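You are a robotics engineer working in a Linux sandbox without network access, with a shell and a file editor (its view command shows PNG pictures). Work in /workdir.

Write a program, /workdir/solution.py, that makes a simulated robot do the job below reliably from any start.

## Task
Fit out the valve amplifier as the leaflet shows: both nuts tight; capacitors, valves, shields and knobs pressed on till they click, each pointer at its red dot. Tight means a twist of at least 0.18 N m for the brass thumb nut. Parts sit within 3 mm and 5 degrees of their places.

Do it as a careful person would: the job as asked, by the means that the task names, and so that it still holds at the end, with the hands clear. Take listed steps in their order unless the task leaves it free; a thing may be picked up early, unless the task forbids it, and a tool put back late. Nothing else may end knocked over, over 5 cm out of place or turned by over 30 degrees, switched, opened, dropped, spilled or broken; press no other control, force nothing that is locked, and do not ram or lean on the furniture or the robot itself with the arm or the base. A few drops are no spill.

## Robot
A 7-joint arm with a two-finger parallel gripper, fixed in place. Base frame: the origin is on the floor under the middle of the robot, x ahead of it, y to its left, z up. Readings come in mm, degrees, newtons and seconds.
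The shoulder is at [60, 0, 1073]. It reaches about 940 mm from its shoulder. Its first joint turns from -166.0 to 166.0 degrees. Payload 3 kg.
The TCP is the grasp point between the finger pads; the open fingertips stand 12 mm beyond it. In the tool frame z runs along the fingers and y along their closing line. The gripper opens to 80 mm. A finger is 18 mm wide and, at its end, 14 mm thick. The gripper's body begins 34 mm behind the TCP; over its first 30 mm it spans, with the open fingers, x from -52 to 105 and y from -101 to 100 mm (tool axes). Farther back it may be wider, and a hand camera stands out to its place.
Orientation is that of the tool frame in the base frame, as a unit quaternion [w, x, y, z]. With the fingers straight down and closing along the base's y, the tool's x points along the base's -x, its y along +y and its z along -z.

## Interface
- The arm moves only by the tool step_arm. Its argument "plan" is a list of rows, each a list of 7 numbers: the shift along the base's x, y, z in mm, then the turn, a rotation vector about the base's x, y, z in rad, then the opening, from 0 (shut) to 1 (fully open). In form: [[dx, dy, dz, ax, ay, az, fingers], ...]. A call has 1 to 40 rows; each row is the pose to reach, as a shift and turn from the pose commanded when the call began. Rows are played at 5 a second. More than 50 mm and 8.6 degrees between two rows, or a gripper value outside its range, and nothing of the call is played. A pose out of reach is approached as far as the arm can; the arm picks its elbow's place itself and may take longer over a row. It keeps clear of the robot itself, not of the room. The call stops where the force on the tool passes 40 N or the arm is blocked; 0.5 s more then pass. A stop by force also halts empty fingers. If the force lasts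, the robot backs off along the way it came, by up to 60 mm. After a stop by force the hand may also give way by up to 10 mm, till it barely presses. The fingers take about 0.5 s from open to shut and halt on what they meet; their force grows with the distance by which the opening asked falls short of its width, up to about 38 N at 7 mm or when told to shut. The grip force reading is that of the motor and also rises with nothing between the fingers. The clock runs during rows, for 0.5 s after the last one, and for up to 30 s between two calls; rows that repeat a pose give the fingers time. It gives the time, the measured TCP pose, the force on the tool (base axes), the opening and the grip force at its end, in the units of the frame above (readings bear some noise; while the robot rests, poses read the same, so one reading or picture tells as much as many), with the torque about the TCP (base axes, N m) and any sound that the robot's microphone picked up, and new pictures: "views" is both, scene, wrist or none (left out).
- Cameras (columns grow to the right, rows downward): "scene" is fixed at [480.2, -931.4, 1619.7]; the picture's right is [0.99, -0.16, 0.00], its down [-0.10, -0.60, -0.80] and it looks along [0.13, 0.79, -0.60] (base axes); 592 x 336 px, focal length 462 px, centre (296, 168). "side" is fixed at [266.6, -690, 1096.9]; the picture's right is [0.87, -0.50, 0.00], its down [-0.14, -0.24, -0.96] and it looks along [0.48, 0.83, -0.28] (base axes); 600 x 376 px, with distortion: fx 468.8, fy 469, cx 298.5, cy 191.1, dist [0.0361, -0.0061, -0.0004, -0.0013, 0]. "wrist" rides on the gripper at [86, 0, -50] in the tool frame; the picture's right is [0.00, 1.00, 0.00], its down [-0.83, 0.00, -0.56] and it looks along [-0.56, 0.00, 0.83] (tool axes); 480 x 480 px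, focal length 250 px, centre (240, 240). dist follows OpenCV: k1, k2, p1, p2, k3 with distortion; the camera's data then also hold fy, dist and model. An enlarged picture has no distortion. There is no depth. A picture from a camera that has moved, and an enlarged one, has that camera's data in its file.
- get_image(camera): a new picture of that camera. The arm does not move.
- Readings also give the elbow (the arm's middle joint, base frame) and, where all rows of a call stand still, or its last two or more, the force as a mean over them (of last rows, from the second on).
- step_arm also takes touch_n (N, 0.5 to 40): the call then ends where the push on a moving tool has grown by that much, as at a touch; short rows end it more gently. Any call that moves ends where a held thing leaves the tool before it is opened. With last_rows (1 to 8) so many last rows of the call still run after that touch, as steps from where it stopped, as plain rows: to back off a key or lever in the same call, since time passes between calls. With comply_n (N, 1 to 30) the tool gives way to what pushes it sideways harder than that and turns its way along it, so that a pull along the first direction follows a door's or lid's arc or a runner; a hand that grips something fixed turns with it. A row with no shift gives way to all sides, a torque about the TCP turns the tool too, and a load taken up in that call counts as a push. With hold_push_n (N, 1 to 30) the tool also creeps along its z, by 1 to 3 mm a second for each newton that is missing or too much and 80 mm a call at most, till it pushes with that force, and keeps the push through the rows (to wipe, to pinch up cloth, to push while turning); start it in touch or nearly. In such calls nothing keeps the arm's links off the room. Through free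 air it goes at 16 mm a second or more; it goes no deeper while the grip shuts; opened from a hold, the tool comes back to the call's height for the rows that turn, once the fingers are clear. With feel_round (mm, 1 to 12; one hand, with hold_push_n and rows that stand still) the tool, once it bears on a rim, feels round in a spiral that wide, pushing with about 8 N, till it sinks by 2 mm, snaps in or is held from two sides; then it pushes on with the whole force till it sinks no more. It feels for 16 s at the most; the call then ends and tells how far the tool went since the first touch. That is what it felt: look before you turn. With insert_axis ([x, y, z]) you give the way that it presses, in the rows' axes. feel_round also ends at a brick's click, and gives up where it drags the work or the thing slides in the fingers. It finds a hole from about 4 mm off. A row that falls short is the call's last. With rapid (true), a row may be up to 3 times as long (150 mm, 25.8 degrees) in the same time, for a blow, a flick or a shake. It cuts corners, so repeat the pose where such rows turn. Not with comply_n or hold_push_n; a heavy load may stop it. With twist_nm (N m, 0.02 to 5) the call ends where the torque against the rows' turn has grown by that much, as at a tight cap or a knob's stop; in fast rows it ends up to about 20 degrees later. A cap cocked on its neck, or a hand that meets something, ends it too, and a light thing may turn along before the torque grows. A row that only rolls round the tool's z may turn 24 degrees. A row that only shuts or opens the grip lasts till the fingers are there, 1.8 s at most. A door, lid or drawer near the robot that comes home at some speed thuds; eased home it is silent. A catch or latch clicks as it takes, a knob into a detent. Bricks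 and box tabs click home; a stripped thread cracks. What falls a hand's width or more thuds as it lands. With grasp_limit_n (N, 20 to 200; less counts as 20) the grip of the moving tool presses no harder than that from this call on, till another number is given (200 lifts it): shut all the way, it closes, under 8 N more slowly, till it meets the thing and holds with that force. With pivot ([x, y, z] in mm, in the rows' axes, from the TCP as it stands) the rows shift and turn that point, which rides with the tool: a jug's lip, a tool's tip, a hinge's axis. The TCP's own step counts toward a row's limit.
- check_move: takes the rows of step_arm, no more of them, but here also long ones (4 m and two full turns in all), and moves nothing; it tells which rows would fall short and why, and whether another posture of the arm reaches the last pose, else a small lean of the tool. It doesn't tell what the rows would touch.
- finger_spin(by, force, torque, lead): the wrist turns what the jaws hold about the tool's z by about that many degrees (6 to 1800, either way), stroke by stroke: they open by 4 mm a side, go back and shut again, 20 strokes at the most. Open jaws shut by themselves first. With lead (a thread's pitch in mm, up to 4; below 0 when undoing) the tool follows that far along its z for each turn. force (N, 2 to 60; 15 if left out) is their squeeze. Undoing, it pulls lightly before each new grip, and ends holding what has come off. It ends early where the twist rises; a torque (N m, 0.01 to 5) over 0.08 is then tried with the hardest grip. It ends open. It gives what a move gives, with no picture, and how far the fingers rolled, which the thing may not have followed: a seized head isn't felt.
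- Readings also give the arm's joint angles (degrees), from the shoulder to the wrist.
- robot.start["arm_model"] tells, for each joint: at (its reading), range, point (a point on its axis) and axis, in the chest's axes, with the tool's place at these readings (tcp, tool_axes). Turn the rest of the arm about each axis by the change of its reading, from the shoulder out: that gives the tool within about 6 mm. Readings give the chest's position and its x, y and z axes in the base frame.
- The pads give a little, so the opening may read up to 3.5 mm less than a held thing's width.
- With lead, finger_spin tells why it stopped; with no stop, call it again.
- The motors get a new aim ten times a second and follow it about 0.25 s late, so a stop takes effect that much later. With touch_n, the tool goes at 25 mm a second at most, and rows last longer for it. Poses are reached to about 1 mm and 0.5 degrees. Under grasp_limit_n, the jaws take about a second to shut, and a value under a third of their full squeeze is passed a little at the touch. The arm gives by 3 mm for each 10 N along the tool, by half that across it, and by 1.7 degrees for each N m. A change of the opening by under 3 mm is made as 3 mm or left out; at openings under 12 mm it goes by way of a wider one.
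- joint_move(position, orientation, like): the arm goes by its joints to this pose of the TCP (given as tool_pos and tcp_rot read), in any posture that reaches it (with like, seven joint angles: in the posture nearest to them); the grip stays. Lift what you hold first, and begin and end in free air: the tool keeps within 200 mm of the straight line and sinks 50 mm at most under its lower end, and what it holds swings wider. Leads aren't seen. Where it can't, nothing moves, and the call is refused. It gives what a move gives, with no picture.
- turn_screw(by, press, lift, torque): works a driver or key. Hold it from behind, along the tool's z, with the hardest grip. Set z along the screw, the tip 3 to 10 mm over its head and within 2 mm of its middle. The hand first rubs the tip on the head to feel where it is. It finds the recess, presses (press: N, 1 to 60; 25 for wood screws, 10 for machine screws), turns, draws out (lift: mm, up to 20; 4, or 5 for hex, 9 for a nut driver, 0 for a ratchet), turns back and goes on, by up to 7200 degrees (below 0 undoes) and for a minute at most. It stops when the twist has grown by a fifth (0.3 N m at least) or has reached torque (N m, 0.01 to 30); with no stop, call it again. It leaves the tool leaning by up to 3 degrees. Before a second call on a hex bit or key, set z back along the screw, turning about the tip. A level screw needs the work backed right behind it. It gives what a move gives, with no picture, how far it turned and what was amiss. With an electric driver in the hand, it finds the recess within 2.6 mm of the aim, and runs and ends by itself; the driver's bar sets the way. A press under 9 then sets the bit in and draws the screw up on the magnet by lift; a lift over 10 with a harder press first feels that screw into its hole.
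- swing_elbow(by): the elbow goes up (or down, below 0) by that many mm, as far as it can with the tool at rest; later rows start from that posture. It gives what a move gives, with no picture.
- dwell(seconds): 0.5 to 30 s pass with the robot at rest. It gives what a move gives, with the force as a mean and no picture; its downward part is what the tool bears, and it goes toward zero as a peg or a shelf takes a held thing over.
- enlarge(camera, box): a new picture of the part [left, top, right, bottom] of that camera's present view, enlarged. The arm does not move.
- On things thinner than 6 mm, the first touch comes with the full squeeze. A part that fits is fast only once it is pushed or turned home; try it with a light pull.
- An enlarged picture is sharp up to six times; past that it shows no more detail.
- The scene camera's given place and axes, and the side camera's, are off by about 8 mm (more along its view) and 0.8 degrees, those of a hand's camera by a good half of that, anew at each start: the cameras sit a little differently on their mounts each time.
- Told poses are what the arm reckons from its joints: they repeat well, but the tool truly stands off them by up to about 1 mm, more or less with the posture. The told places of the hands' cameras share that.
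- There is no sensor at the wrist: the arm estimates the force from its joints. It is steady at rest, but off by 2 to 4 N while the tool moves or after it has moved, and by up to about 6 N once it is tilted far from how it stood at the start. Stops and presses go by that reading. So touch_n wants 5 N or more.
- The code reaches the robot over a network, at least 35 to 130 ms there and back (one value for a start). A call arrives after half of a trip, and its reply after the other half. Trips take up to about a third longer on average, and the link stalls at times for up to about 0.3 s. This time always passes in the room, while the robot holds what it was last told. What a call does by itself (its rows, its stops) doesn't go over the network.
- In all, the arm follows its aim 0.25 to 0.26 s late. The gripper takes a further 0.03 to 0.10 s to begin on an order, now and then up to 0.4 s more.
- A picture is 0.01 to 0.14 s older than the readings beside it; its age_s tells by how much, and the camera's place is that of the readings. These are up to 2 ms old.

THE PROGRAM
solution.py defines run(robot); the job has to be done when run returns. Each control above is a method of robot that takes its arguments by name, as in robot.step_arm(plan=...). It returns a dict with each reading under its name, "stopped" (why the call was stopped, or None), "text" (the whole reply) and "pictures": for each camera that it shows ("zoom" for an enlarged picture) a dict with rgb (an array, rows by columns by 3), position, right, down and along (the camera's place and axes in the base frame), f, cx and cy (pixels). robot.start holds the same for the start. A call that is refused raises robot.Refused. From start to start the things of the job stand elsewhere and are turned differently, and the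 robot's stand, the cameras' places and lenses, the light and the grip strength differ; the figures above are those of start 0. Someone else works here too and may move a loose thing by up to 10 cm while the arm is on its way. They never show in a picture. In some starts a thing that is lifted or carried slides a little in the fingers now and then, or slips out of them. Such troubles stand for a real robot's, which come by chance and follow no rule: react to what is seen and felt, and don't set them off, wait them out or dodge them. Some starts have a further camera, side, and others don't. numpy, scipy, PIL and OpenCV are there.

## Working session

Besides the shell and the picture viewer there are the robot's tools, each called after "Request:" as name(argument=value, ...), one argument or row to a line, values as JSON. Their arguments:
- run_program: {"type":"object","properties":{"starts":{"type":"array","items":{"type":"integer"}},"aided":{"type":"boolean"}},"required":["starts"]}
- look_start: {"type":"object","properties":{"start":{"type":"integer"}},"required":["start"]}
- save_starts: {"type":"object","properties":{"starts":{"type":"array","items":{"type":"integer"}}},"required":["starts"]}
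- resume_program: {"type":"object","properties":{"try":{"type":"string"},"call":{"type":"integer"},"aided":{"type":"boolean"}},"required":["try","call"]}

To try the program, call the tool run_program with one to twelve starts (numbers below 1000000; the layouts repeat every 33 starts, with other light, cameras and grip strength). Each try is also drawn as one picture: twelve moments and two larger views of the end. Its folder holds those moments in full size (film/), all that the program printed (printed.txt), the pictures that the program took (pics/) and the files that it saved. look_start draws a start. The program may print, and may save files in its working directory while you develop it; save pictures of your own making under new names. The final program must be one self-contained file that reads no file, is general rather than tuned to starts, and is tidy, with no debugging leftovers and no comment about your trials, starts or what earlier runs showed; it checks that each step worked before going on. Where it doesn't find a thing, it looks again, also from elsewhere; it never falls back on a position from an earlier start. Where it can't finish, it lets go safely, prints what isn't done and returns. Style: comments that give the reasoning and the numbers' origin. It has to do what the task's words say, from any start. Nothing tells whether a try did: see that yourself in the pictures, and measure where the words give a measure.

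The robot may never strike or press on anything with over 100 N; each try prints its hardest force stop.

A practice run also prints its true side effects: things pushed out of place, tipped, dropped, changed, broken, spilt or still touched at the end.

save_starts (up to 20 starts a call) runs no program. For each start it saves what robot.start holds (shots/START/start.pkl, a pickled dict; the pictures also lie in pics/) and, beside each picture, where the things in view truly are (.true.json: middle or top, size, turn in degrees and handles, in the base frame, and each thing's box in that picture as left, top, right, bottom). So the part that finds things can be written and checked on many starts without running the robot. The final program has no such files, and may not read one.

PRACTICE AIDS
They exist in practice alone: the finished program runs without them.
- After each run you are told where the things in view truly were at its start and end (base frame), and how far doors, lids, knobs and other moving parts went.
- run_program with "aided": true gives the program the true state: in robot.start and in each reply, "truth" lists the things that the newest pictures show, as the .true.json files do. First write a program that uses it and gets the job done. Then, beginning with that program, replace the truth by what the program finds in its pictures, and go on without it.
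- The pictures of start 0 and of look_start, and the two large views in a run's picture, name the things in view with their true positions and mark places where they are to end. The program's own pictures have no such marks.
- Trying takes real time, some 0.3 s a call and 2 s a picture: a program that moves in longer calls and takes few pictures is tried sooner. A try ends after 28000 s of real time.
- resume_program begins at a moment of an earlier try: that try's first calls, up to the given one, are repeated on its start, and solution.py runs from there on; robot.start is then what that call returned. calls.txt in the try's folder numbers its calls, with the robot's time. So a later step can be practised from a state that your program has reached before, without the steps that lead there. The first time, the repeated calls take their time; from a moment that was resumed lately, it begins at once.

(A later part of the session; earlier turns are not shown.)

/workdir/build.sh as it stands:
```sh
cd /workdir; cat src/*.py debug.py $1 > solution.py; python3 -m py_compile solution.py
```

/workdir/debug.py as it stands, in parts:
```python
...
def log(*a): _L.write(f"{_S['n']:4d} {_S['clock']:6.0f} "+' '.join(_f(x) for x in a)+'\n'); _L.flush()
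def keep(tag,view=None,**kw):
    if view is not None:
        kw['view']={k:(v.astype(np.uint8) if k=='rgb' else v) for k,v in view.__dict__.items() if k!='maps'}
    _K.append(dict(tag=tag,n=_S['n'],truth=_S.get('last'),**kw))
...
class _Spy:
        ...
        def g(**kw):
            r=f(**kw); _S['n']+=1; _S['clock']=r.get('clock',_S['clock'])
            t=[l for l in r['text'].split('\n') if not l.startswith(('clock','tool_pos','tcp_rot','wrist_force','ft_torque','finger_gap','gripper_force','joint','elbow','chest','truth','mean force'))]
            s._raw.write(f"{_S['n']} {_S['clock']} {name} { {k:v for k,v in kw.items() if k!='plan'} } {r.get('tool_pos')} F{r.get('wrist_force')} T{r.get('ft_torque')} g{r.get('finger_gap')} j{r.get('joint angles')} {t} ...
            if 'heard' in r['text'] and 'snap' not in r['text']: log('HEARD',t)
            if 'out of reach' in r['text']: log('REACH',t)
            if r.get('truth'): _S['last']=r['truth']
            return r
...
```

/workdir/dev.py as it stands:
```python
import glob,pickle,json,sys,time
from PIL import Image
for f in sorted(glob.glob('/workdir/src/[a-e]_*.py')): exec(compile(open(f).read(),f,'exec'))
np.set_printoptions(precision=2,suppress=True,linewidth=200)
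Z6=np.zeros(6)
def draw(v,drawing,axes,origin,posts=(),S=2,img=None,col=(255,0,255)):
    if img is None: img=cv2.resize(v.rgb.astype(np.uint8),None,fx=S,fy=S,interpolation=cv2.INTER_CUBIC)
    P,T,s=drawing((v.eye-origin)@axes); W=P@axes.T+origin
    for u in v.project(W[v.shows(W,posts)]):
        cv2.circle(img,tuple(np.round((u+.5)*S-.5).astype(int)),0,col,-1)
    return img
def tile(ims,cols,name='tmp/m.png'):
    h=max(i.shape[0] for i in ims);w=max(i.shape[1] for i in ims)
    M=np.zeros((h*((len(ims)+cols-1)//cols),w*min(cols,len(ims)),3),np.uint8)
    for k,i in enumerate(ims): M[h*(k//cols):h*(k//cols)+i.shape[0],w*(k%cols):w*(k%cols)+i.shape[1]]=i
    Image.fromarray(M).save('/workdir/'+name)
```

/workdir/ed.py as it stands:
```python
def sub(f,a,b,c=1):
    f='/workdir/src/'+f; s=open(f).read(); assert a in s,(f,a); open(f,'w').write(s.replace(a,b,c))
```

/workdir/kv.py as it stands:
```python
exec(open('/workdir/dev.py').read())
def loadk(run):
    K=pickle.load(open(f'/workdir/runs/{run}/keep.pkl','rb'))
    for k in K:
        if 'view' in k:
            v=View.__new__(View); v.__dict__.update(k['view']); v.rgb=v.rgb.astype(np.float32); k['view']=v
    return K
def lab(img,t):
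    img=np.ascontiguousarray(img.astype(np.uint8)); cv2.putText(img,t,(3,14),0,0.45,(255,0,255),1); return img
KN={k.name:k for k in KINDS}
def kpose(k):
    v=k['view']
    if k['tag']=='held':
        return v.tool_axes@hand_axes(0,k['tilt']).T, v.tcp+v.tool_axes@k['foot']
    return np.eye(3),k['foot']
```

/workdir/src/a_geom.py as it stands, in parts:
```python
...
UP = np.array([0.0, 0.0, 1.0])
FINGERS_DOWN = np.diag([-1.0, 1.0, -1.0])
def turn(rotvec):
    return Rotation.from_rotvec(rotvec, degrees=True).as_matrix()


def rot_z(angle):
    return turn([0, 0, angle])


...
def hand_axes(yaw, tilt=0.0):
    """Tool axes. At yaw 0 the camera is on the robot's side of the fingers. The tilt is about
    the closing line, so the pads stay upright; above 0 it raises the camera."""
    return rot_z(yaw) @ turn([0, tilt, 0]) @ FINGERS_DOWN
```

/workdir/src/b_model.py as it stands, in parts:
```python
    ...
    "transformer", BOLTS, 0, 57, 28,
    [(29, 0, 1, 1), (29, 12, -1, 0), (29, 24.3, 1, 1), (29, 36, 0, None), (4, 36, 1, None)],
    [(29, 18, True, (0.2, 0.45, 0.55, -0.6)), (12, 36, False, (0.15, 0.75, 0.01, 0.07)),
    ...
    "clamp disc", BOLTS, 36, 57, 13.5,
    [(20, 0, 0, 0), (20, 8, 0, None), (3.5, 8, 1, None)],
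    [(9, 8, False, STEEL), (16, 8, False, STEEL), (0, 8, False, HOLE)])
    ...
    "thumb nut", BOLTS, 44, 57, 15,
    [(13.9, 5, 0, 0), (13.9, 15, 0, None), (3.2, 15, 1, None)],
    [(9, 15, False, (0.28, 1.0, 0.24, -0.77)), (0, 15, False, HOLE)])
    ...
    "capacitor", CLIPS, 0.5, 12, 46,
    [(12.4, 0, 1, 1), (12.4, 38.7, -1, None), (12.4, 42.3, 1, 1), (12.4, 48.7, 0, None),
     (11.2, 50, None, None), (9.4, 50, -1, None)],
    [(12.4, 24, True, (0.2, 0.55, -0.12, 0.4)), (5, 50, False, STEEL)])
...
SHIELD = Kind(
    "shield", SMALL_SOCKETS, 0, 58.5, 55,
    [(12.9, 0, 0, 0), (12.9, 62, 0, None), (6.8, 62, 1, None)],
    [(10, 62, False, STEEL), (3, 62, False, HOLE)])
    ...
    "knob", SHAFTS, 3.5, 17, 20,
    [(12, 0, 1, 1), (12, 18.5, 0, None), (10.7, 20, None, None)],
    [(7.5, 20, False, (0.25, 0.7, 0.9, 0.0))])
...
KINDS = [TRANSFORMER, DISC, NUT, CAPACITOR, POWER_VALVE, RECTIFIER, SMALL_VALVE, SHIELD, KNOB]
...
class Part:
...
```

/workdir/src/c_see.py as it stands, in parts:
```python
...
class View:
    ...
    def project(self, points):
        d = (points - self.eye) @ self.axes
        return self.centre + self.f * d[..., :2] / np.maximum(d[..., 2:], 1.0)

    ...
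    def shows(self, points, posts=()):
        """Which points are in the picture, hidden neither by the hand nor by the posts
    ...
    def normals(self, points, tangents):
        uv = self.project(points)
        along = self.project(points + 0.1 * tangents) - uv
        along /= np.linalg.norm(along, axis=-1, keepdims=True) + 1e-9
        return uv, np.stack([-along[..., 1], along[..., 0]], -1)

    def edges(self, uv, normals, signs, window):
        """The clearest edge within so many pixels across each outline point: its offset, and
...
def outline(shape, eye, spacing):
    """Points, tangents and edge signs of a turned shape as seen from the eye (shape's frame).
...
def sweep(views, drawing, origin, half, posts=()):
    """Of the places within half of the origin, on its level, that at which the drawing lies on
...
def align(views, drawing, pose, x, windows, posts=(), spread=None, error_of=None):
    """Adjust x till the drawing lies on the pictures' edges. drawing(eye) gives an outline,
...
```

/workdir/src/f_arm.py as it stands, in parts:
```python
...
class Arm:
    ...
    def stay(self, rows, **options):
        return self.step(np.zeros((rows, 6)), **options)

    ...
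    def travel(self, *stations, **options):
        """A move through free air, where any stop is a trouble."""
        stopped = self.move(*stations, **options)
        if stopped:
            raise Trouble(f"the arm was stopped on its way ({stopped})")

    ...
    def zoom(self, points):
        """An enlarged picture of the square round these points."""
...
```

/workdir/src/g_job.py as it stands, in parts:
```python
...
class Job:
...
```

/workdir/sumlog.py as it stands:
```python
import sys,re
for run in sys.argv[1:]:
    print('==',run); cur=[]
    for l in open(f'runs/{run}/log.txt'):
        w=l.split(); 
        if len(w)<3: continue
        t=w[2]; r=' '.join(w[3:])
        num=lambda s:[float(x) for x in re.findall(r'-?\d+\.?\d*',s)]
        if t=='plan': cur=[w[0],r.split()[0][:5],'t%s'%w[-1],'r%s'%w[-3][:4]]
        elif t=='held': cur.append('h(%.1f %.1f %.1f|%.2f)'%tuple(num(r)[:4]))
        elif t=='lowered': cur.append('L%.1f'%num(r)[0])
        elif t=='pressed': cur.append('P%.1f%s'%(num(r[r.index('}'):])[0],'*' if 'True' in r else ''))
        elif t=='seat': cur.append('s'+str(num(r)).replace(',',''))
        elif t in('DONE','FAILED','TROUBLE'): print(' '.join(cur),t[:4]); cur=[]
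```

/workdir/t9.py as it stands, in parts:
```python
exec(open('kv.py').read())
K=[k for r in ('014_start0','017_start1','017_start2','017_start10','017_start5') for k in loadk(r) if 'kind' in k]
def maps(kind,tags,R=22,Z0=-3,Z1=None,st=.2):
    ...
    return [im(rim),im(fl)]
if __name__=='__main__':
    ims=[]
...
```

View /workdir/tmp/m.png

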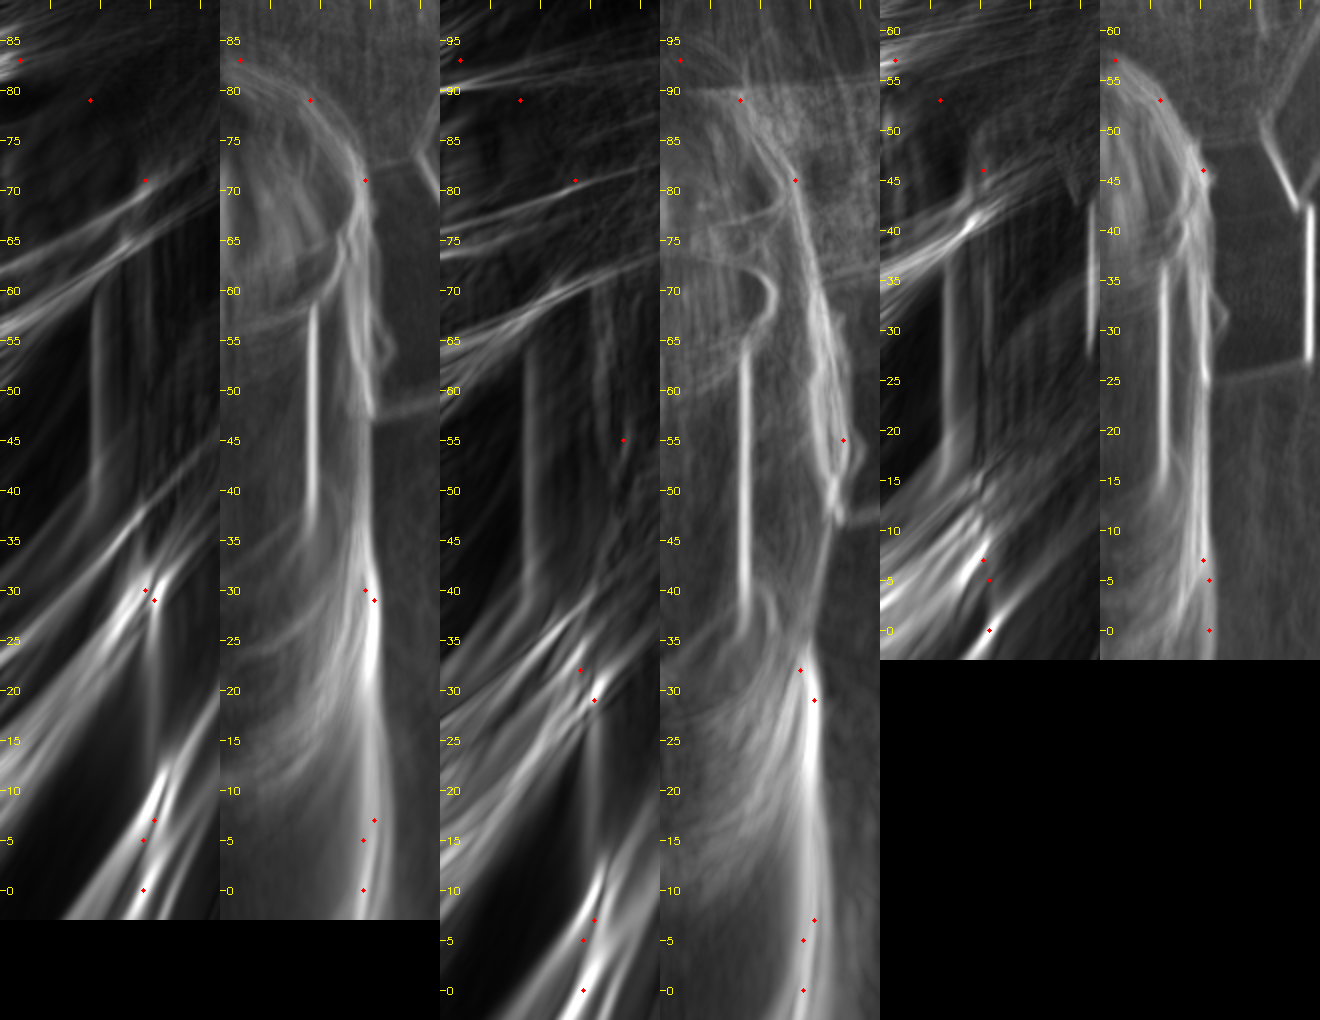

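```bash
cd /workdir && python3 sumlog.py 017_start1 017_start2 017_start5 017_start10 | grep -E "==|trans|clamp|thumb"; python3 -c "
exec(open('kv.py').read())
K=loadk('017_start2')
print(K[0]['truth'][0], len(K[0]['truth']), [t['name'] for t in K[0]['truth']])
last=None
for k in K:
    if k['tag']=='truth':
        c=[(t['name'][:6],t['centre']) for t in k['truth'] if 'knob' in t['name'] or 'tray' in t['name'] or 'rack' in t['name']]
        if c!=last: print(k['n'],c)
        last=c
" | cut -c1-700 | head -30
```

```text
== 017_start1
11 trans t0 r11.9 h(0.1 -0.2 -0.5|0.81) TROU
25 trans t0 r12.4 h(0.3 -0.3 -0.3|0.79) h(0.4 -0.5 -0.0|0.91) L-0.1 s[-0.77 -0.08 0.33 0.91] DONE
42 trans t0 r13.1 h(-0.1 -0.7 -0.0|0.93) h(-0.1 -0.6 -0.0|0.93) L-0.5 s[-0.7 -0.28 0.32 0.89] DONE
59 clamp t0 r16.8 h(0.1 0.4 0.1|0.99) h(0.0 0.4 0.1|0.90) L36.6 s[-0.24 -0.21 0.4 0.95] DONE
76 clamp t0 r25.0 h(-0.1 0.2 -0.1|0.99) h(0.3 -0.1 0.1|0.97) L36.2 s[0.02 0.32 0.36 0.97] DONE
93 thumb t0 r17.2 h(-0.4 -0.0 0.8|1.00) h(-0.6 2.2 0.8|1.00) L51.5 s[0.31 -0.84 -1.11 0.99] DONE
122 thumb t0 r18.5 h(-0.5 -0.1 0.7|1.00) TROU
136 thumb t0 r25.0 TROU
143 thumb t0 r25.0 h(-1.1 0.8 -2.5|0.73) h(-0.8 0.6 -2.3|0.79) L54.8 L42.2 s[0.41 0.17 -1.4 0.54] DONE
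== 017_start2
15 trans t0 r12.9 h(-0.1 -0.3 -0.1|0.81) h(0.3 -0.6 0.3|0.78) L-0.1 s[0.14 0.64 0.14 0.83] DONE
32 trans t0 r13.0 h(0.4 -1.1 -0.2|0.83) h(0.5 -1.2 -0.1|0.80) L-1.2 s[-0.16 -0.37 0.33 0.8] DONE
49 clamp t0 r18.4 h(-1.0 0.9 -0.4|0.97) h(-0.1 0.3 0.3|0.93) L36.6 s[0.31 -0.59 0.26 0.96] DONE
66 clamp t0 r25.0 h(0.3 -0.8 0.3|0.98) TROU
80 clamp t0 r25.0 h(0.2 -1.1 0.5|0.98) h(-0.2 -0.8 0.3|0.86) L35.1 s[-0.35 0.63 0.26 0.93] DONE
97 thumb t0 r12.1 h(-0.3 -0.6 0.8|0.99) h(-0.8 -0.3 0.7|0.99) L49.2 s[0.55 -1.2 -1.13 0.98] DONE
126 thumb t0 r17.4 h(-0.5 -0.5 0.9|0.99) h(-0.6 -0.4 0.8|0.98) L49.1 s[0.59 -0.05 -1.08 0.93] DONE
== 017_start5
11 trans t0 r13.0 h(0.4 -0.8 -0.2|0.84) h(0.7 -1.1 0.1|0.86) L-0.7 s[-0.63 0.68 -0.14 0.9] DONE
28 trans t0 r13.0 h(1.0 -1.2 0.1|0.89) h(1.2 -1.4 0.3|0.85) L-1.1 s[-0.83 -0.24 -0.15 0.91] DONE
45 clamp t0 r16.8 h(-0.5 0.1 0.1|0.89) h(0.1 -0.4 0.5|0.91) L36.2 s[0.02 0.48 -0.22 0.96] DONE
62 clamp t0 r25.0 h(0.2 -1.5 0.2|0.93) h(0.3 -1.7 0.4|0.89) L34.9 s[0.35 -0.33 0.33 0.96] DONE
79 thumb t0 r17.2 h(0.1 -1.0 1.0|1.00) h(-0.2 -0.8 0.9|1.00) L48.4 s[0.8 -0.91 -1.24 0.98] DONE
108 thumb t0 r16.6 h(0.1 -0.7 1.1|1.00) h(-0.3 -0.5 1.0|1.00) L48.9 s[0.89 -0.54 -1.02 0.93] DONE
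== 017_start10
11 trans t0 r12.6 h(-0.1 0.3 -0.4|0.79) h(0.1 0.2 -0.1|0.91) L0.5 s[0.34 0.2 0.25 0.79] DONE
28 trans t0 r13.0 h(0.5 0.2 -0.3|0.81) h(0.6 0.1 0.0|0.91) L0.2 s[0.03 0.62 0.16 0.79] DONE
45 clamp t0 r13.2 h(-0.4 0.3 0.0|0.95) h(-0.1 0.1 0.1|0.93) L36.5 s[-0.12 0.47 0.04 0.95] DONE
62 clamp t0 r25.0 h(-0.5 0.6 0.0|0.97) h(-0.2 0.4 0.2|0.98) L36.6 s[0.64 0.28 0.24 0.94] DONE
79 thumb t0 r15.4 h(-0.3 -0.2 0.5|1.00) h(-0.5 -0.1 0.3|0.96) L49.3 s[0.48 -0.73 -0.73 0.99] DONE
108 thumb t0 r17.7 h(-0.6 0.3 0.7|0.99) h(-0.7 0.3 0.6|0.98) L49.6 s[0.83 -0.1 -1.28 0.96] DONE
{'name': 'amplifier chassis', 'centre': [667.0, 12.0, 794.0], 'size': [344.0, 204.0, 109.0], 'yaw': -90.0, 'tilt': 0, 'foot_top_z': [740.0, 849.0]} 16 ['amplifier chassis', 'ring transformer', 'clamp disc', 'ring transformer', 'clamp disc', 'small valve', 'valve shield', 'small valve', 'valve shield', 'small valve', 'valve shield', 'rectifier valve', 'power valve', 'power valve', 'can capacitor', 'can capacitor']
17 []
```

```bash
cd /workdir && grep -E "knob|pointer" runs/017_start2/log.txt | cut -c1-140 | head -24; cat runs/017_start2/printed.txt | head; python3 -c "
exec(open('kv.py').read())
K=loadk('017_start2')
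ims=[lab(cv2.resize(k['view'].rgb,(360,360)),f\"{k['n']} {k['tag']}\") for k in K if 'view' in k and k['n']>380 and k['tag'] in('trouble','seat','close','held')]
tile(ims[1:],5)"
```

```text
  11     53 found knob [ 551.7  -365.4   743.93] 0.70
  11     53 found knob [ 553.83 -293.22  744.72] 0.67
  11     53 found knob [ 555.21 -221.25  744.61] 0.60
 380   1006 plan knob 13.79 20.93 0
 383   1012 close knob [ 563.7  -212.64  744.61] [8.49 8.61 0.  ] 0.17 0.00
 385   1020 found knob [ 611.19 -283.74  744.52] 0.66
 385   1020 TROUBLE the knob is not where it was
 387   1020 plan knob 13.79 -25.70 0
 390   1025 close knob [ 553.22 -292.27  744.67] [-0.61  0.95 -0.05] 0.98 0.76
 390   1025 pointer -21.65 13.79 -29.35 0
 395   1031 held knob [-4.77  4.47  2.99] 0.98 22.80
 399   1038 held knob [-4.92  4.6   2.59] 0.84 22.80
 407   1051 seat knob [ 0.76 -0.08 -0.28] 1.00 0.34
 407   1051 DONE knob (-66, -131)
 407   1051 plan knob 9.31 -31.62 0
 410   1058 close knob [ 551.52 -364.7   743.91] [-0.17  0.7  -0.02] 0.98 0.97
 410   1058 pointer 55.61 9.31 102.52 0
 415   1068 held knob [-3.79  2.24  2.22] 0.98 23.20
 419   1075 held knob [  1.83  -0.46 -11.57] 0.76 23.20
 427   1088 seat knob [ 0.24  0.37 -0.67] 0.94 6.93
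 427   1088 DONE knob (-66, -83)
 427   1088 plan knob 5.19 -32.24 -15
 430   1098 close knob [ 610.36 -284.24  744.48] [-0.83 -0.5  -0.04] 0.94 0.77
 430   1098 pointer 24.54 5.19 56.51 -15
the arm was stopped on its way (stopped in row 8: the held thing left the tool; the commanded pose is now the measured one)
the fingers shut to 44.5 mm, not on a shield
the knob is not where it was
```

View /workdir/tmp/m.png

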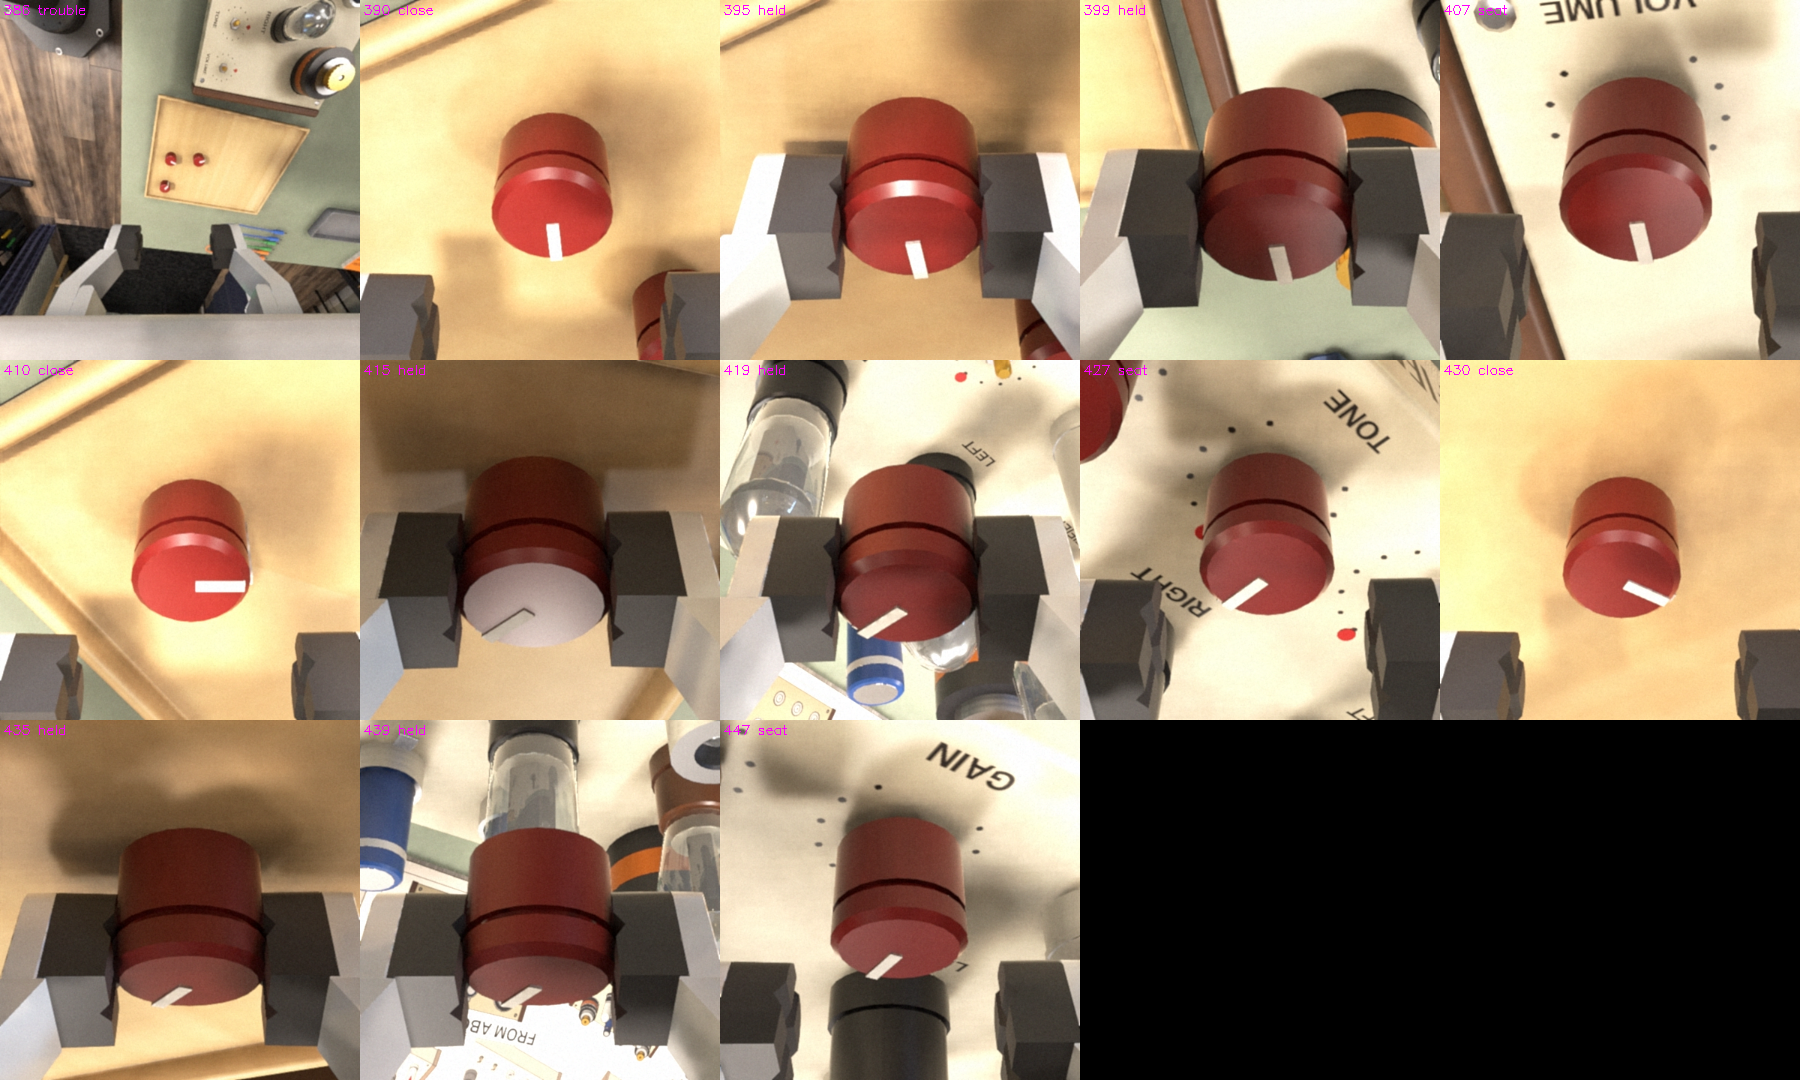

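```bash
cd /workdir && python3 t9.py close,held,seat knob capacitor shield 'thumb nut'
```

```text
knob 17 [(12.0, 13.0, 2.5), (12.0, 0.2, 1.6), (10.6, 20.2, 1.05), (3.6, 24.8, 0.84), (11.2, 17.4, 0.64), (4.6, 6.0, 0.64), (6.4, 15.0, 0.4), (12.0, 5.4, 0.35), (15.4, 22.6, 0.32)]
capacitor 36 [(9.4, 49.6, 2.13), (12.8, 39.8, 1.93), (12.8, 43.0, 1.82), (12.4, 1.0, 1.41), (9.8, 39.0, 1.03), (12.6, 10.6, 1.0), (7.4, 38.4, 0.89), (2.2, 40.8, 0.82), (6.0, 33.8, 0.67)]
shield 34 [(7.0, 62.2, 2.97), (13.0, 62.2, 0.95), (13.6, 11.2, 0.65), (12.8, -0.4, 0.36), (14.4, 1.4, 0.36), (13.0, 51.2, 0.32), (12.6, 46.4, 0.25), (19.6, 66.4, 0.25), (21.8, 59.6, 0.23)]
thumb nut 41 [(3.4, 15.4, 3.17), (13.8, 5.4, 1.11), (13.2, 14.6, 0.67), (8.8, 11.8, 0.39), (19.8, 0.4, 0.3), (12.6, 20.6, 0.22), (21.6, 20.2, 0.22), (8.0, 15.0, 0.18)]
```

View /workdir/tmp/m.png

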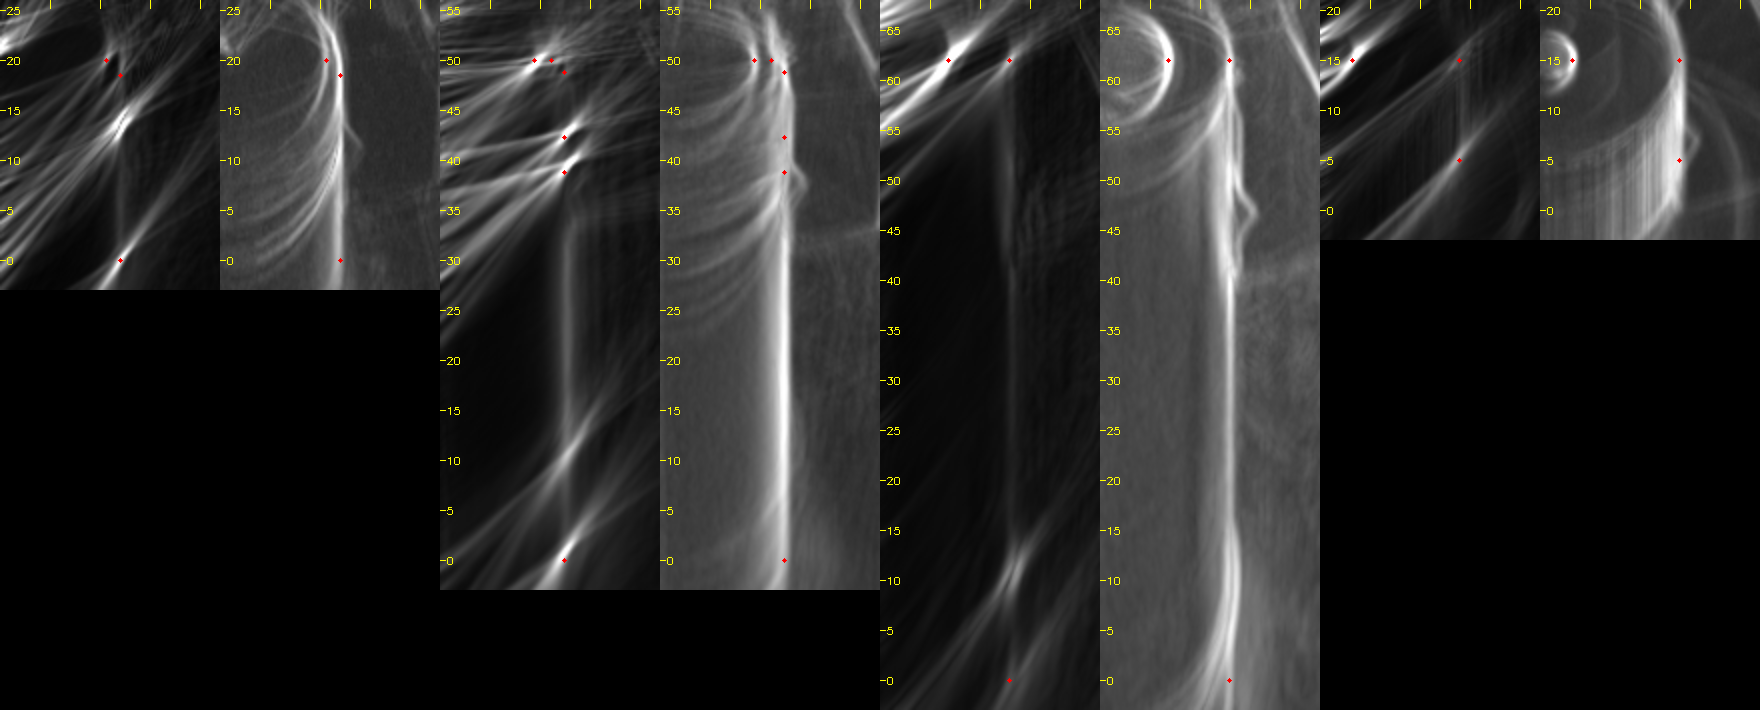

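```bash
cd /workdir && cat > t10.py <<'EOF'
exec(open('kv.py').read())
N=None
SH={
'transformer':[(29,0,1,1),(29,12,-1,0),(29,24.3,1,1),(29,36,0,N),(4,36,1,N)],
'clamp disc':[(20,0,0,0),(20,8,0,N),(3.5,8,1,N)],
'thumb nut':[(13.8,5,0,0),(13.8,14.4,N,N),(13.4,15,0,N),(3.3,15,1,N)],
'capacitor':[(12.4,1,1,1),(12.5,39.2,-1,N),(12.5,42.6,1,1),(12.4,48.7,0,N),(11.2,50,N,N),(9.4,50,-1,N)],
'shield':[(13.4,0,0,0),(13.4,10,0,N),(12.9,10.5,N,0),(12.9,62,0,N),(6.9,62,1,N)],
'knob':[(12,0,1,1),(12,12.5,1,N),(12,13.5,-1,1),(12,18.3,0,N),(10.6,20,0,N)],
'power valve':[(15.1,8.8,1,1),(15.3,29.3,-1,N),(14.7,30,N,0),(14.5,69.8,0,0),(9,79,N,0),(2,83,N,N)],
'rectifier':[(15.1,8.8,1,1),(15.3,29.3,-1,N),(14.5,32,N,0),(18,53,N,0),(13.4,80.3,0,0),(8,89,N,0),(2,93,N,N)],
'small valve':[(10.1,7.8,0,0),(10.2,44.5,0,0),(6,53,N,0),(1.5,57,N,N)],
}
RUNS=('014_start0','017_start1','017_start2','017_start10','017_start5')
K=[dict(k,run=r) for r in RUNS for k in loadk(r) if 'kind' in k]
def items(shape,eye):
    out=[]
    for i,(r,z,rim,fl) in enumerate(shape):
        if rim is not None:
            P,T,s=outline([(a,b,c if j==i else N,N) for j,(a,b,c,d) in enumerate(shape)],eye,1.0); out.append((P,T,s,np.full(len(P),i),np.zeros(len(P))))
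        if fl is not None:
            try: P,T,s=outline([(a,b,N,d if j==i else N) for j,(a,b,c,d) in enumerate(shape)],eye,1.0)
            except ValueError: continue
            out.append((P,T,s,np.full(len(P),i),(P[:,2]-z)/(shape[i+1][1]-z)))
    return [np.concatenate(c) for c in zip(*out)]
def posefn(k):
    v=k['view']
    if k['tag']=='held':
        up=hand_axes(0,k['tilt']).T
        def f(x):
            A=v.tool_axes@turn([0,x[3],0]); return A@up, v.tcp+v.tool_axes@x[:3]+A@k['foot']
        return f,np.array([.7,.4,.6,.5])
    return (lambda x:(turn([x[3]*0,0,0]),k['foot']+x[:3])),(np.array([2,2,.4,1]) if k['tag']=='close' else np.array([.4,.4,.4,1]))
def fit(kind):
    shape=SH[kind]; S0=np.array([r[:2] for r in shape],float); S=S0.copy()
    Ks=[k for k in K if k['kind']==kind and not (kind=='capacitor' and k['tag']=='seat') and not(k['run']=='017_start1' and 135<k['n']<170) and not (k['run']=='017_start2' and (330<k['n']<350 and kind=='shield' or k['n']==383)) and not (k['run']=='017_start10' and k['n']>=340)]
    X=np.zeros((len(Ks),4))
    for win in (2,1,.6,.4,.4):
        sh=[(a,b,*r[2:]) for (a,b),r in zip(S,shape)]; M=[]
        for k,x in zip(Ks,X):
            v=k['view']; f,sp=posefn(k); A,o=f(x); P,T,s,i,t=items(sh,(v.eye-o)@A); ok=v.shows(P@A.T+o)
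            if k['tag']!='held' and 'valve' in kind or kind=='rectifier' and k['tag']!='held': ok&=P[:,2]>11
            P,T,s,i,t=P[ok],T[ok],s[ok],i[ok],t[ok]
            uv,n=v.normals(P@A.T+o,T@A.T); px=np.linalg.norm(v.eye-o-25*UP)/v.f
            off,st=v.edges(uv,n,s,max(1.5,round(2*win/px)/2)); g=st>2
            M.append((v,f,sp,(P[g,:2]/np.hypot(*P[g,:2].T)[:,None]),i[g],t[g],(uv+off[:,None]*n)[g],n[g],np.minimum(st[g]/10,1),px,g.mean()))
        def res(m,x,S):
            v,f,sp,u,i,t,found,n,w,px,_=m; rz=S[i]*(1-t[:,None])+S[np.minimum(i+1,len(S)-1)]*t[:,None]; A,o=f(x)
            return ((v.project(np.c_[u*rz[:,:1],rz[:,1]]@A.T+o)-found)*n).sum(1)*px
        for it in range(3):
            ns=S.size; n=ns+X.size; H=np.zeros((n,n)); g=np.zeros(n)
            H[range(ns),range(ns)]+=1/.5**2; g[:ns]+=(S-S0).ravel()/.5**2
            for j,m in enumerate(M):
                r=res(m,X[j],S); J=np.array([(res(m,X[j],S+d.reshape(S.shape))-r)/.01 for d in .01*np.eye(ns)]+[(res(m,X[j]+d,S)-r)/.01 for d in .01*np.eye(4)])
                w=m[8]/(1+(r/max(.1,win/4))**2)/.4**2; ix=np.r_[np.arange(ns),ns+4*j+np.arange(4)]
                H[np.ix_(ix,ix)]+=(J*w)@J.T; g[ix]+=(J*w)@r; ix=ix[ns:]; H[ix,ix]+=m[2]**-2; g[ix]+=X[j]/m[2]**2
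            d=np.linalg.solve(H,g); S=S-d[:ns].reshape(S.shape); X=X-d[ns:].reshape(X.shape)
    print(kind,[(round(float(a),2),round(float(b),2),*r[2:]) for (a,b),r in zip(S,shape)])
    for tag in('close','held','seat'):
        Y=np.array([x for k,x in zip(Ks,X) if k['tag']==tag])
        if len(Y): print('   ',tag,len(Y),Y.mean(0),Y.std(0))
    return S
if __name__=='__main__':
    for kind in sys.argv[1:] or SH: fit(kind)
EOF
time python3 t10.py
```

```text
transformer [(28.86, -0.01, 1, 1), (29.13, 11.9, -1, 0), (29.23, 24.24, 1, 1), (28.97, 36.2, 0, None), (4.06, 36.22, 1, None)]
    close 9 [-0.08  0.02  0.1   0.  ] [0.2  0.07 0.37 0.  ]
    held 21 [ 0.02  0.12 -0.22  0.03] [0.3  0.09 0.45 0.06]
    seat 10 [ 0.03  0.14 -0.28  0.  ] [0.47 0.34 0.18 0.  ]
clamp disc [(19.89, 0.17, 0, 0), (19.94, 8.24, 0, None), (3.57, 8.22, 1, None)]
    close 9 [-0.15  0.03 -0.07  0.  ] [0.09 0.09 0.1  0.  ]
    held 21 [-0.    0.12 -0.04  0.05] [0.24 0.1  0.35 0.08]
    seat 10 [0.01 0.11 0.06 0.  ] [0.26 0.38 0.16 0.  ]
thumb nut [(13.78, 5.16, 0, 0), (14.02, 14.39, None, None), (13.55, 15.1, 0, None), (3.3, 15.11, 1, None)]
    close 8 [-0.08  0.02  0.02  0.  ] [0.12 0.06 0.11 0.  ]
    held 19 [-0.04  0.12 -0.23 -0.05] [0.2  0.08 0.5  0.1 ]
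    seat 10 [-0.03  0.05 -0.19  0.  ] [0.19 0.22 0.22 0.  ]
capacitor [(12.26, 0.89, 1, 1), (12.48, 39.55, -1, None), (12.42, 42.74, 1, 1), (12.43, 48.74, 0, None), (11.2, 50.0, None, None), (9.47, 50.05, -1, None)]
    close 8 [-0.32 -0.14 -0.01  0.  ] [0.28 0.12 0.17 0.  ]
    held 19 [-0.02  0.12 -0.04  0.06] [0.39 0.12 0.3  0.11]
shield [(12.83, -0.47, 0, 0), (13.47, 10.65, 0, None), (12.87, 10.5, None, 0), (12.93, 61.85, 0, None), (6.88, 61.85, 1, None)]
    close 7 [ 0.14  0.11 -0.02  0.  ] [0.14 0.15 0.21 0.  ]
    held 14 [-0.19 -0.1  -0.26  0.03] [0.39 0.18 0.61 0.08]
    seat 7 [-0.52 -0.08 -0.21  0.  ] [0.51 0.26 0.17 0.  ]
knob [(11.84, -0.1, 1, 1), (11.92, 13.06, 1, None), (11.9, 14.37, -1, 1), (11.94, 18.49, 0, None), (10.48, 20.06, 0, None)]
    close 7 [-0.14 -0.    0.06  0.  ] [0.15 0.05 0.19 0.  ]
    held 6 [-0.4   0.29 -0.25  0.07] [0.22 0.07 0.29 0.05]
    seat 3 [ 0.04 -0.01 -0.04  0.  ] [0.18 0.01 0.15 0.  ]
power valve [(15.13, 8.88, 1, 1), (15.2, 31.22, -1, None), (14.48, 30.0, None, 0), (14.49, 70.11, 0, 0), (8.58, 78.6, None, 0), (1.81, 82.69, None, None)]
    close 6 [ 0.22  0.21 -0.02  0.  ] [0.07 0.09 0.24 0.  ]
    held 16 [ 0.07  0.15  0.1  -0.07] [0.23 0.23 0.3  0.18]
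    seat 8 [0.24 0.21 0.24 0.  ] [0.14 0.23 0.21 0.  ]
rectifier [(14.91, 8.48, 1, 1), (15.1, 28.57, -1, None), (13.86, 32.11, None, 0), (17.81, 53.36, None, 0), (13.51, 80.51, 0, 0), (7.85, 88.99, None, 0), (2.09, 93.12, None, None)]
    close 3 [-0.03  0.07  0.13  0.  ] [0.06 0.13 0.16 0.  ]
    held 8 [0.27 0.1  0.28 0.  ] [0.44 0.12 0.24 0.34]
    seat 4 [ 0.21 -0.05  0.12  0.  ] [0.1  0.27 0.12 0.  ]
small valve [(10.26, 8.06, 0, 0), (10.31, 44.32, 0, 0), (6.09, 52.7, None, 0), (1.54, 57.04, None, None)]
    close 9 [0.23 0.17 0.03 0.  ] [0.1  0.06 0.12 0.  ]
    held 18 [-0.09  0.13 -0.07 -0.09] [0.28 0.11 0.4  0.15]
    seat 9 [-0.07  0.25 -0.11  0.  ] [0.09 0.12 0.13 0.  ]
real	0m8.557s
user	0m7.521s
sys	0m0.773s
```

```bash
cd /workdir && python3 -c "
exec(open('kv.py').read())
ims=[]
for run,kind,tag,i in (('017_start10','shield','held',1),('017_start1','shield','held',3),('017_start2','shield','held',1),('017_start2','shield','held',3),('017_start1','shield','seat',1),('017_start1','shield','close',1)):
    k=[k for k in loadk(run) if k.get('kind')==kind and k['tag']==tag][i]
    ims.append(lab(cv2.resize(k['view'].rgb,(560,560)),f\"{run} {k['n']}\"))
tile(ims,3)"
```

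```text
(no output)
```

View /workdir/tmp/m.png

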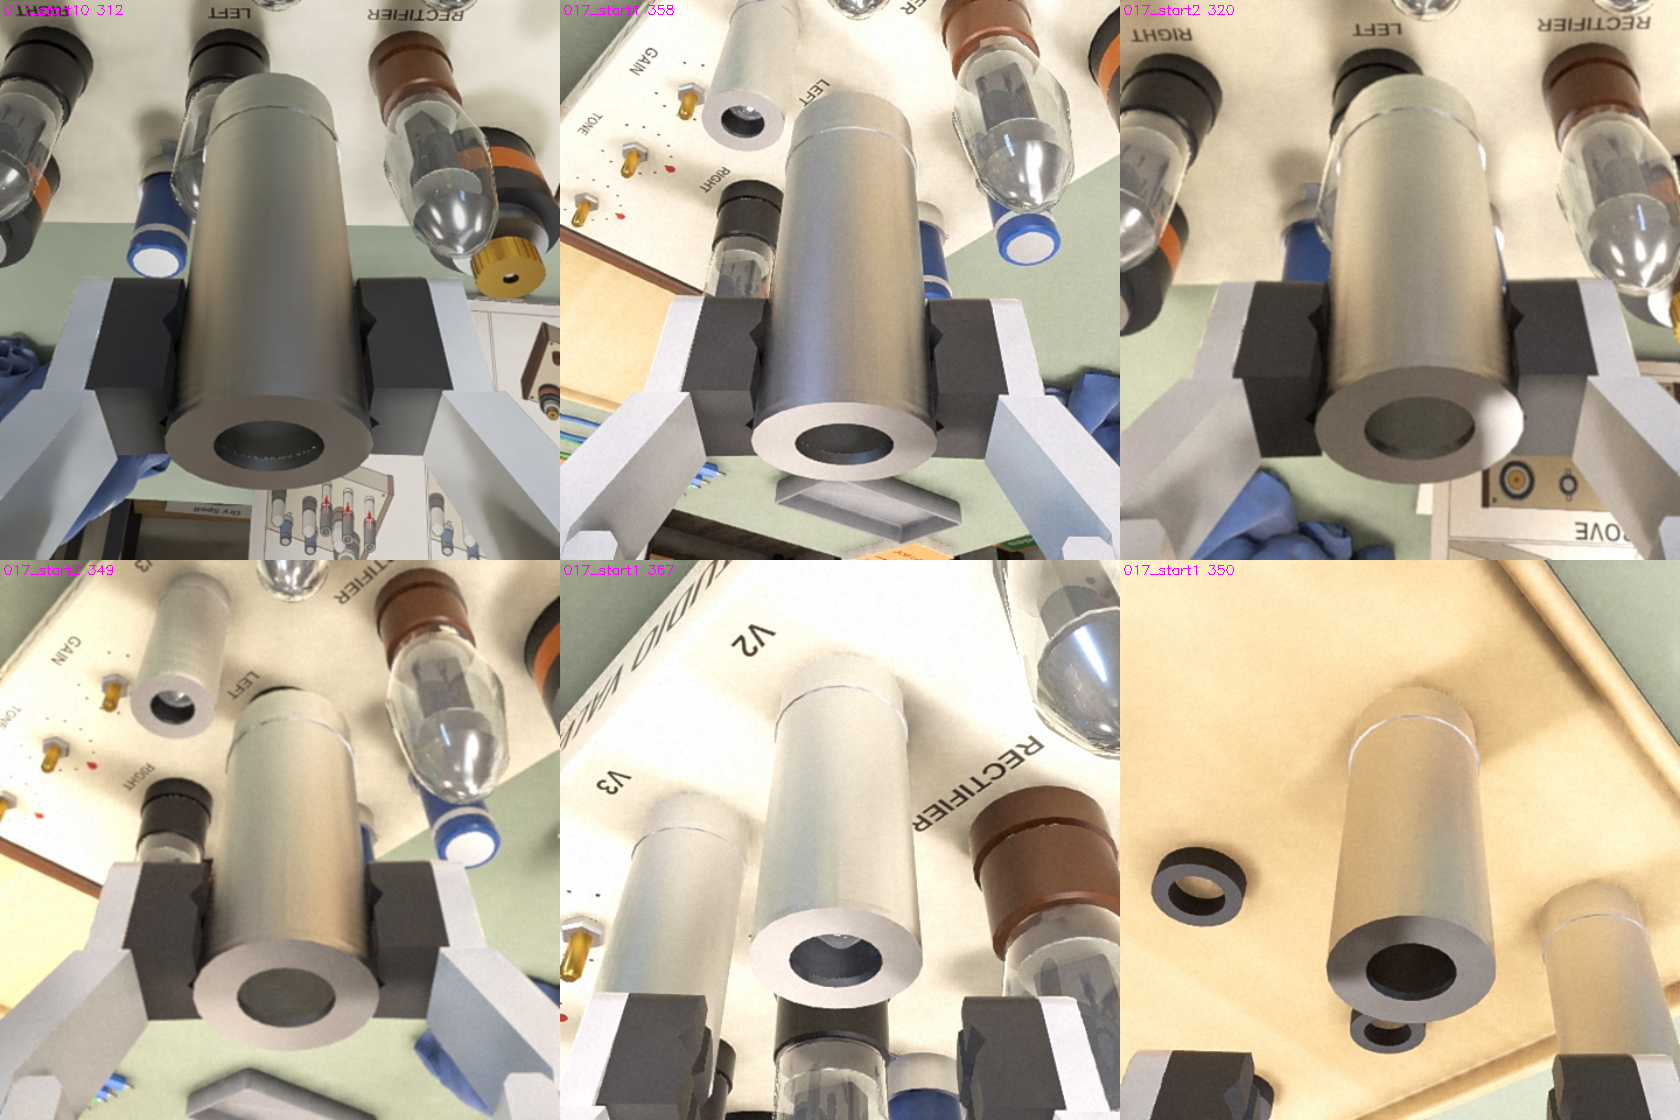

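```bash
cd /workdir && python3 - <<'EOF'
from ed import sub
sub('b_model.py',"[(13.9, 5, 0, 0), (13.9, 15, 0, None), (3.2, 15, 1, None)]","[(13.8, 5.1, 0, 0), (14, 14.3, None, None), (13.55, 15, 0, None), (3.3, 15, 1, None)]")
sub('b_model.py',"[(29, 0, 1, 1), (29, 12, -1, 0), (29, 24.3, 1, 1), (29, 36, 0, None), (4, 36, 1, None)]","[(28.9, 0, 1, 1), (29.15, 11.9, -1, 0), (29.2, 24.2, 1, 1), (29, 36.1, 0, None), (4.05, 36.1, 1, None)]")
sub('b_model.py',"[(20, 0, 0, 0), (20, 8, 0, None), (3.5, 8, 1, None)]","[(19.9, 0, 0, 0), (19.95, 8, 0, None), (3.55, 8, 1, None)]")
sub('b_model.py',"""[(12.4, 0, 1, 1), (12.4, 38.7, -1, None), (12.4, 42.3, 1, 1), (12.4, 48.7, 0, None),
     (11.2, 50, None, None), (9.4, 50, -1, None)]""","""[(12.3, 0.9, 1, 1), (12.45, 39.55, -1, None), (12.45, 42.75, 1, 1), (12.45, 48.75, 0, None),
     (11.2, 50, None, None), (9.45, 50, -1, None)]""")
sub('b_model.py',"[(12.9, 0, 0, 0), (12.9, 62, 0, None), (6.8, 62, 1, None)]","[(12.9, 0, 0, 0), (12.9, 62, 0, None), (6.9, 62, 1, None)]")
sub('b_model.py',"[(12, 0, 1, 1), (12, 18.5, 0, None), (10.7, 20, None, None)]","[(11.9, 0, 1, 1), (11.9, 13.1, 1, None), (11.9, 14.3, -1, 1), (11.95, 18.5, 0, None), (10.5, 20, 0, None)]")
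EOF
grep -E "calibrated|found sh" runs/017_start2/log.txt; sed -n 308,311p runs/017_start2/calls.txt | cut -c1-150
cat > tmp/e2.py <<'EOF'
def _run(robot):
    job=Job(robot); arm=job.arm
    arm.mount_error=np.array([1.71,5.76,-7.57,-0.56,0.36,-0.12]); job.deck=np.array([666.86,13.89,791.51,0.83]); job.white=np.array([240.,230,210])
    job.fitted=[(k,p) for k in KINDS[:7] for p in k.places]
    job.loose=[Part(SHIELD,np.array([547.2,y,745.])) for y in (259,331,403.2)]
    arm.stay(1,views='wrist')
    rng=np.random.default_rng(0)
    part=job.loose[1]
    for name,h,n in (('full',55,8),('limit',55,8),('staged',55,8),('limit',60,8),('limit',48,6)):
      for i in range(n):
        yaw=rng.uniform(-30,30); arm.opening=40
        arm.travel(np.r_[arm.tcp[:2],max(arm.tcp[2],835)]) 
        arm.travel((part.foot+[0,0,90],yaw,0),rest=2)
        v=arm.zoom([part.foot+[x,y,z] for x in(-22,22) for y in(-22,22) for z in(0,62)])
        f=sweep([v],SHIELD.drawing,part.foot,8); part.foot,sh=align([v],SHIELD.drawing,level_pose,f,(2,1,.6),[],[3,3,.05])
        if sh<.6: log('lost',sh); keep('x',view=v); part=job.loose.pop(); continue
        arm.travel(part.foot+[0,0,h]+rot_z(yaw)@[0,rng.uniform(-1,1),0],pace=10,rest=1)
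        if name=='full': arm.opening=0; r=arm.stay(3,grasp_limit_n=200)
        elif name=='limit': arm.opening=0; r=arm.stay(5,grasp_limit_n=20)
        else:
            arm.opening=28; arm.stay(2,grasp_limit_n=200); arm.opening=24.5; r=arm.stay(3)
        a=(arm.gap,r['gripper_force'],bool(r['stopped']))
        foot=(part.foot-arm.tcp)@arm.axes*[1,0,1]
        v=arm.zoom([part.foot+[x,y,z] for x in(-18,18) for y in(-18,18) for z in(-3,65)]); keep(name,view=v)
        def pose(x):
            A=v.tool_axes@turn([x[3],x[4],0]); return A@FINGERS_DOWN,v.tcp+v.tool_axes@x[:3]+A@foot
        x,sh=align([v],SHIELD.drawing,pose,np.zeros(5),(3,1.5,.8,.5),spread=[3,3,3,4,4])
        arm.opening=40; r=arm.stay(4)
        log(name,h,*a,x,sh,'open',arm.gap,r['wrist_force'])
        arm.travel(arm.tcp+[0,0,35],pace=10)
    t=arm.tcp+[0,0,30]; arm.travel((t,0,0),rest=2)
    E=[]
    for i in range(12):
        t=t-[0,0,1.5]; arm.travel((t,0,0),pace=4,rest=1); E.append(np.r_[arm.tcp-t,arm.lean[:2],arm.yaw])
    for i in range(8):
        arm.travel((t,0,0),pace=4,rest=1); E.append(np.r_[arm.tcp-t,arm.lean[:2],arm.yaw])
    log(np.array(E).T)
EOF
sh build.sh tmp/e2.py
```

```text
   7     27 calibrated [ 1.71  5.76 -7.57 -0.56  0.36 -0.12] [666.86  13.89 791.51   0.83] 0.92
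   9     36 found shield [547.2  402.76 745.06] 0.82
   9     36 found shield [548.   258.78 744.75] 0.82
   9     36 found shield [547.55 330.82 745.05] 0.81
 360    967 found shield [547.83 330.11 744.5 ] 0.80
308 868.6 s step_arm
309 868.7 s enlarge
310 874.7 s step_arm
311 874.7 s get_image
```

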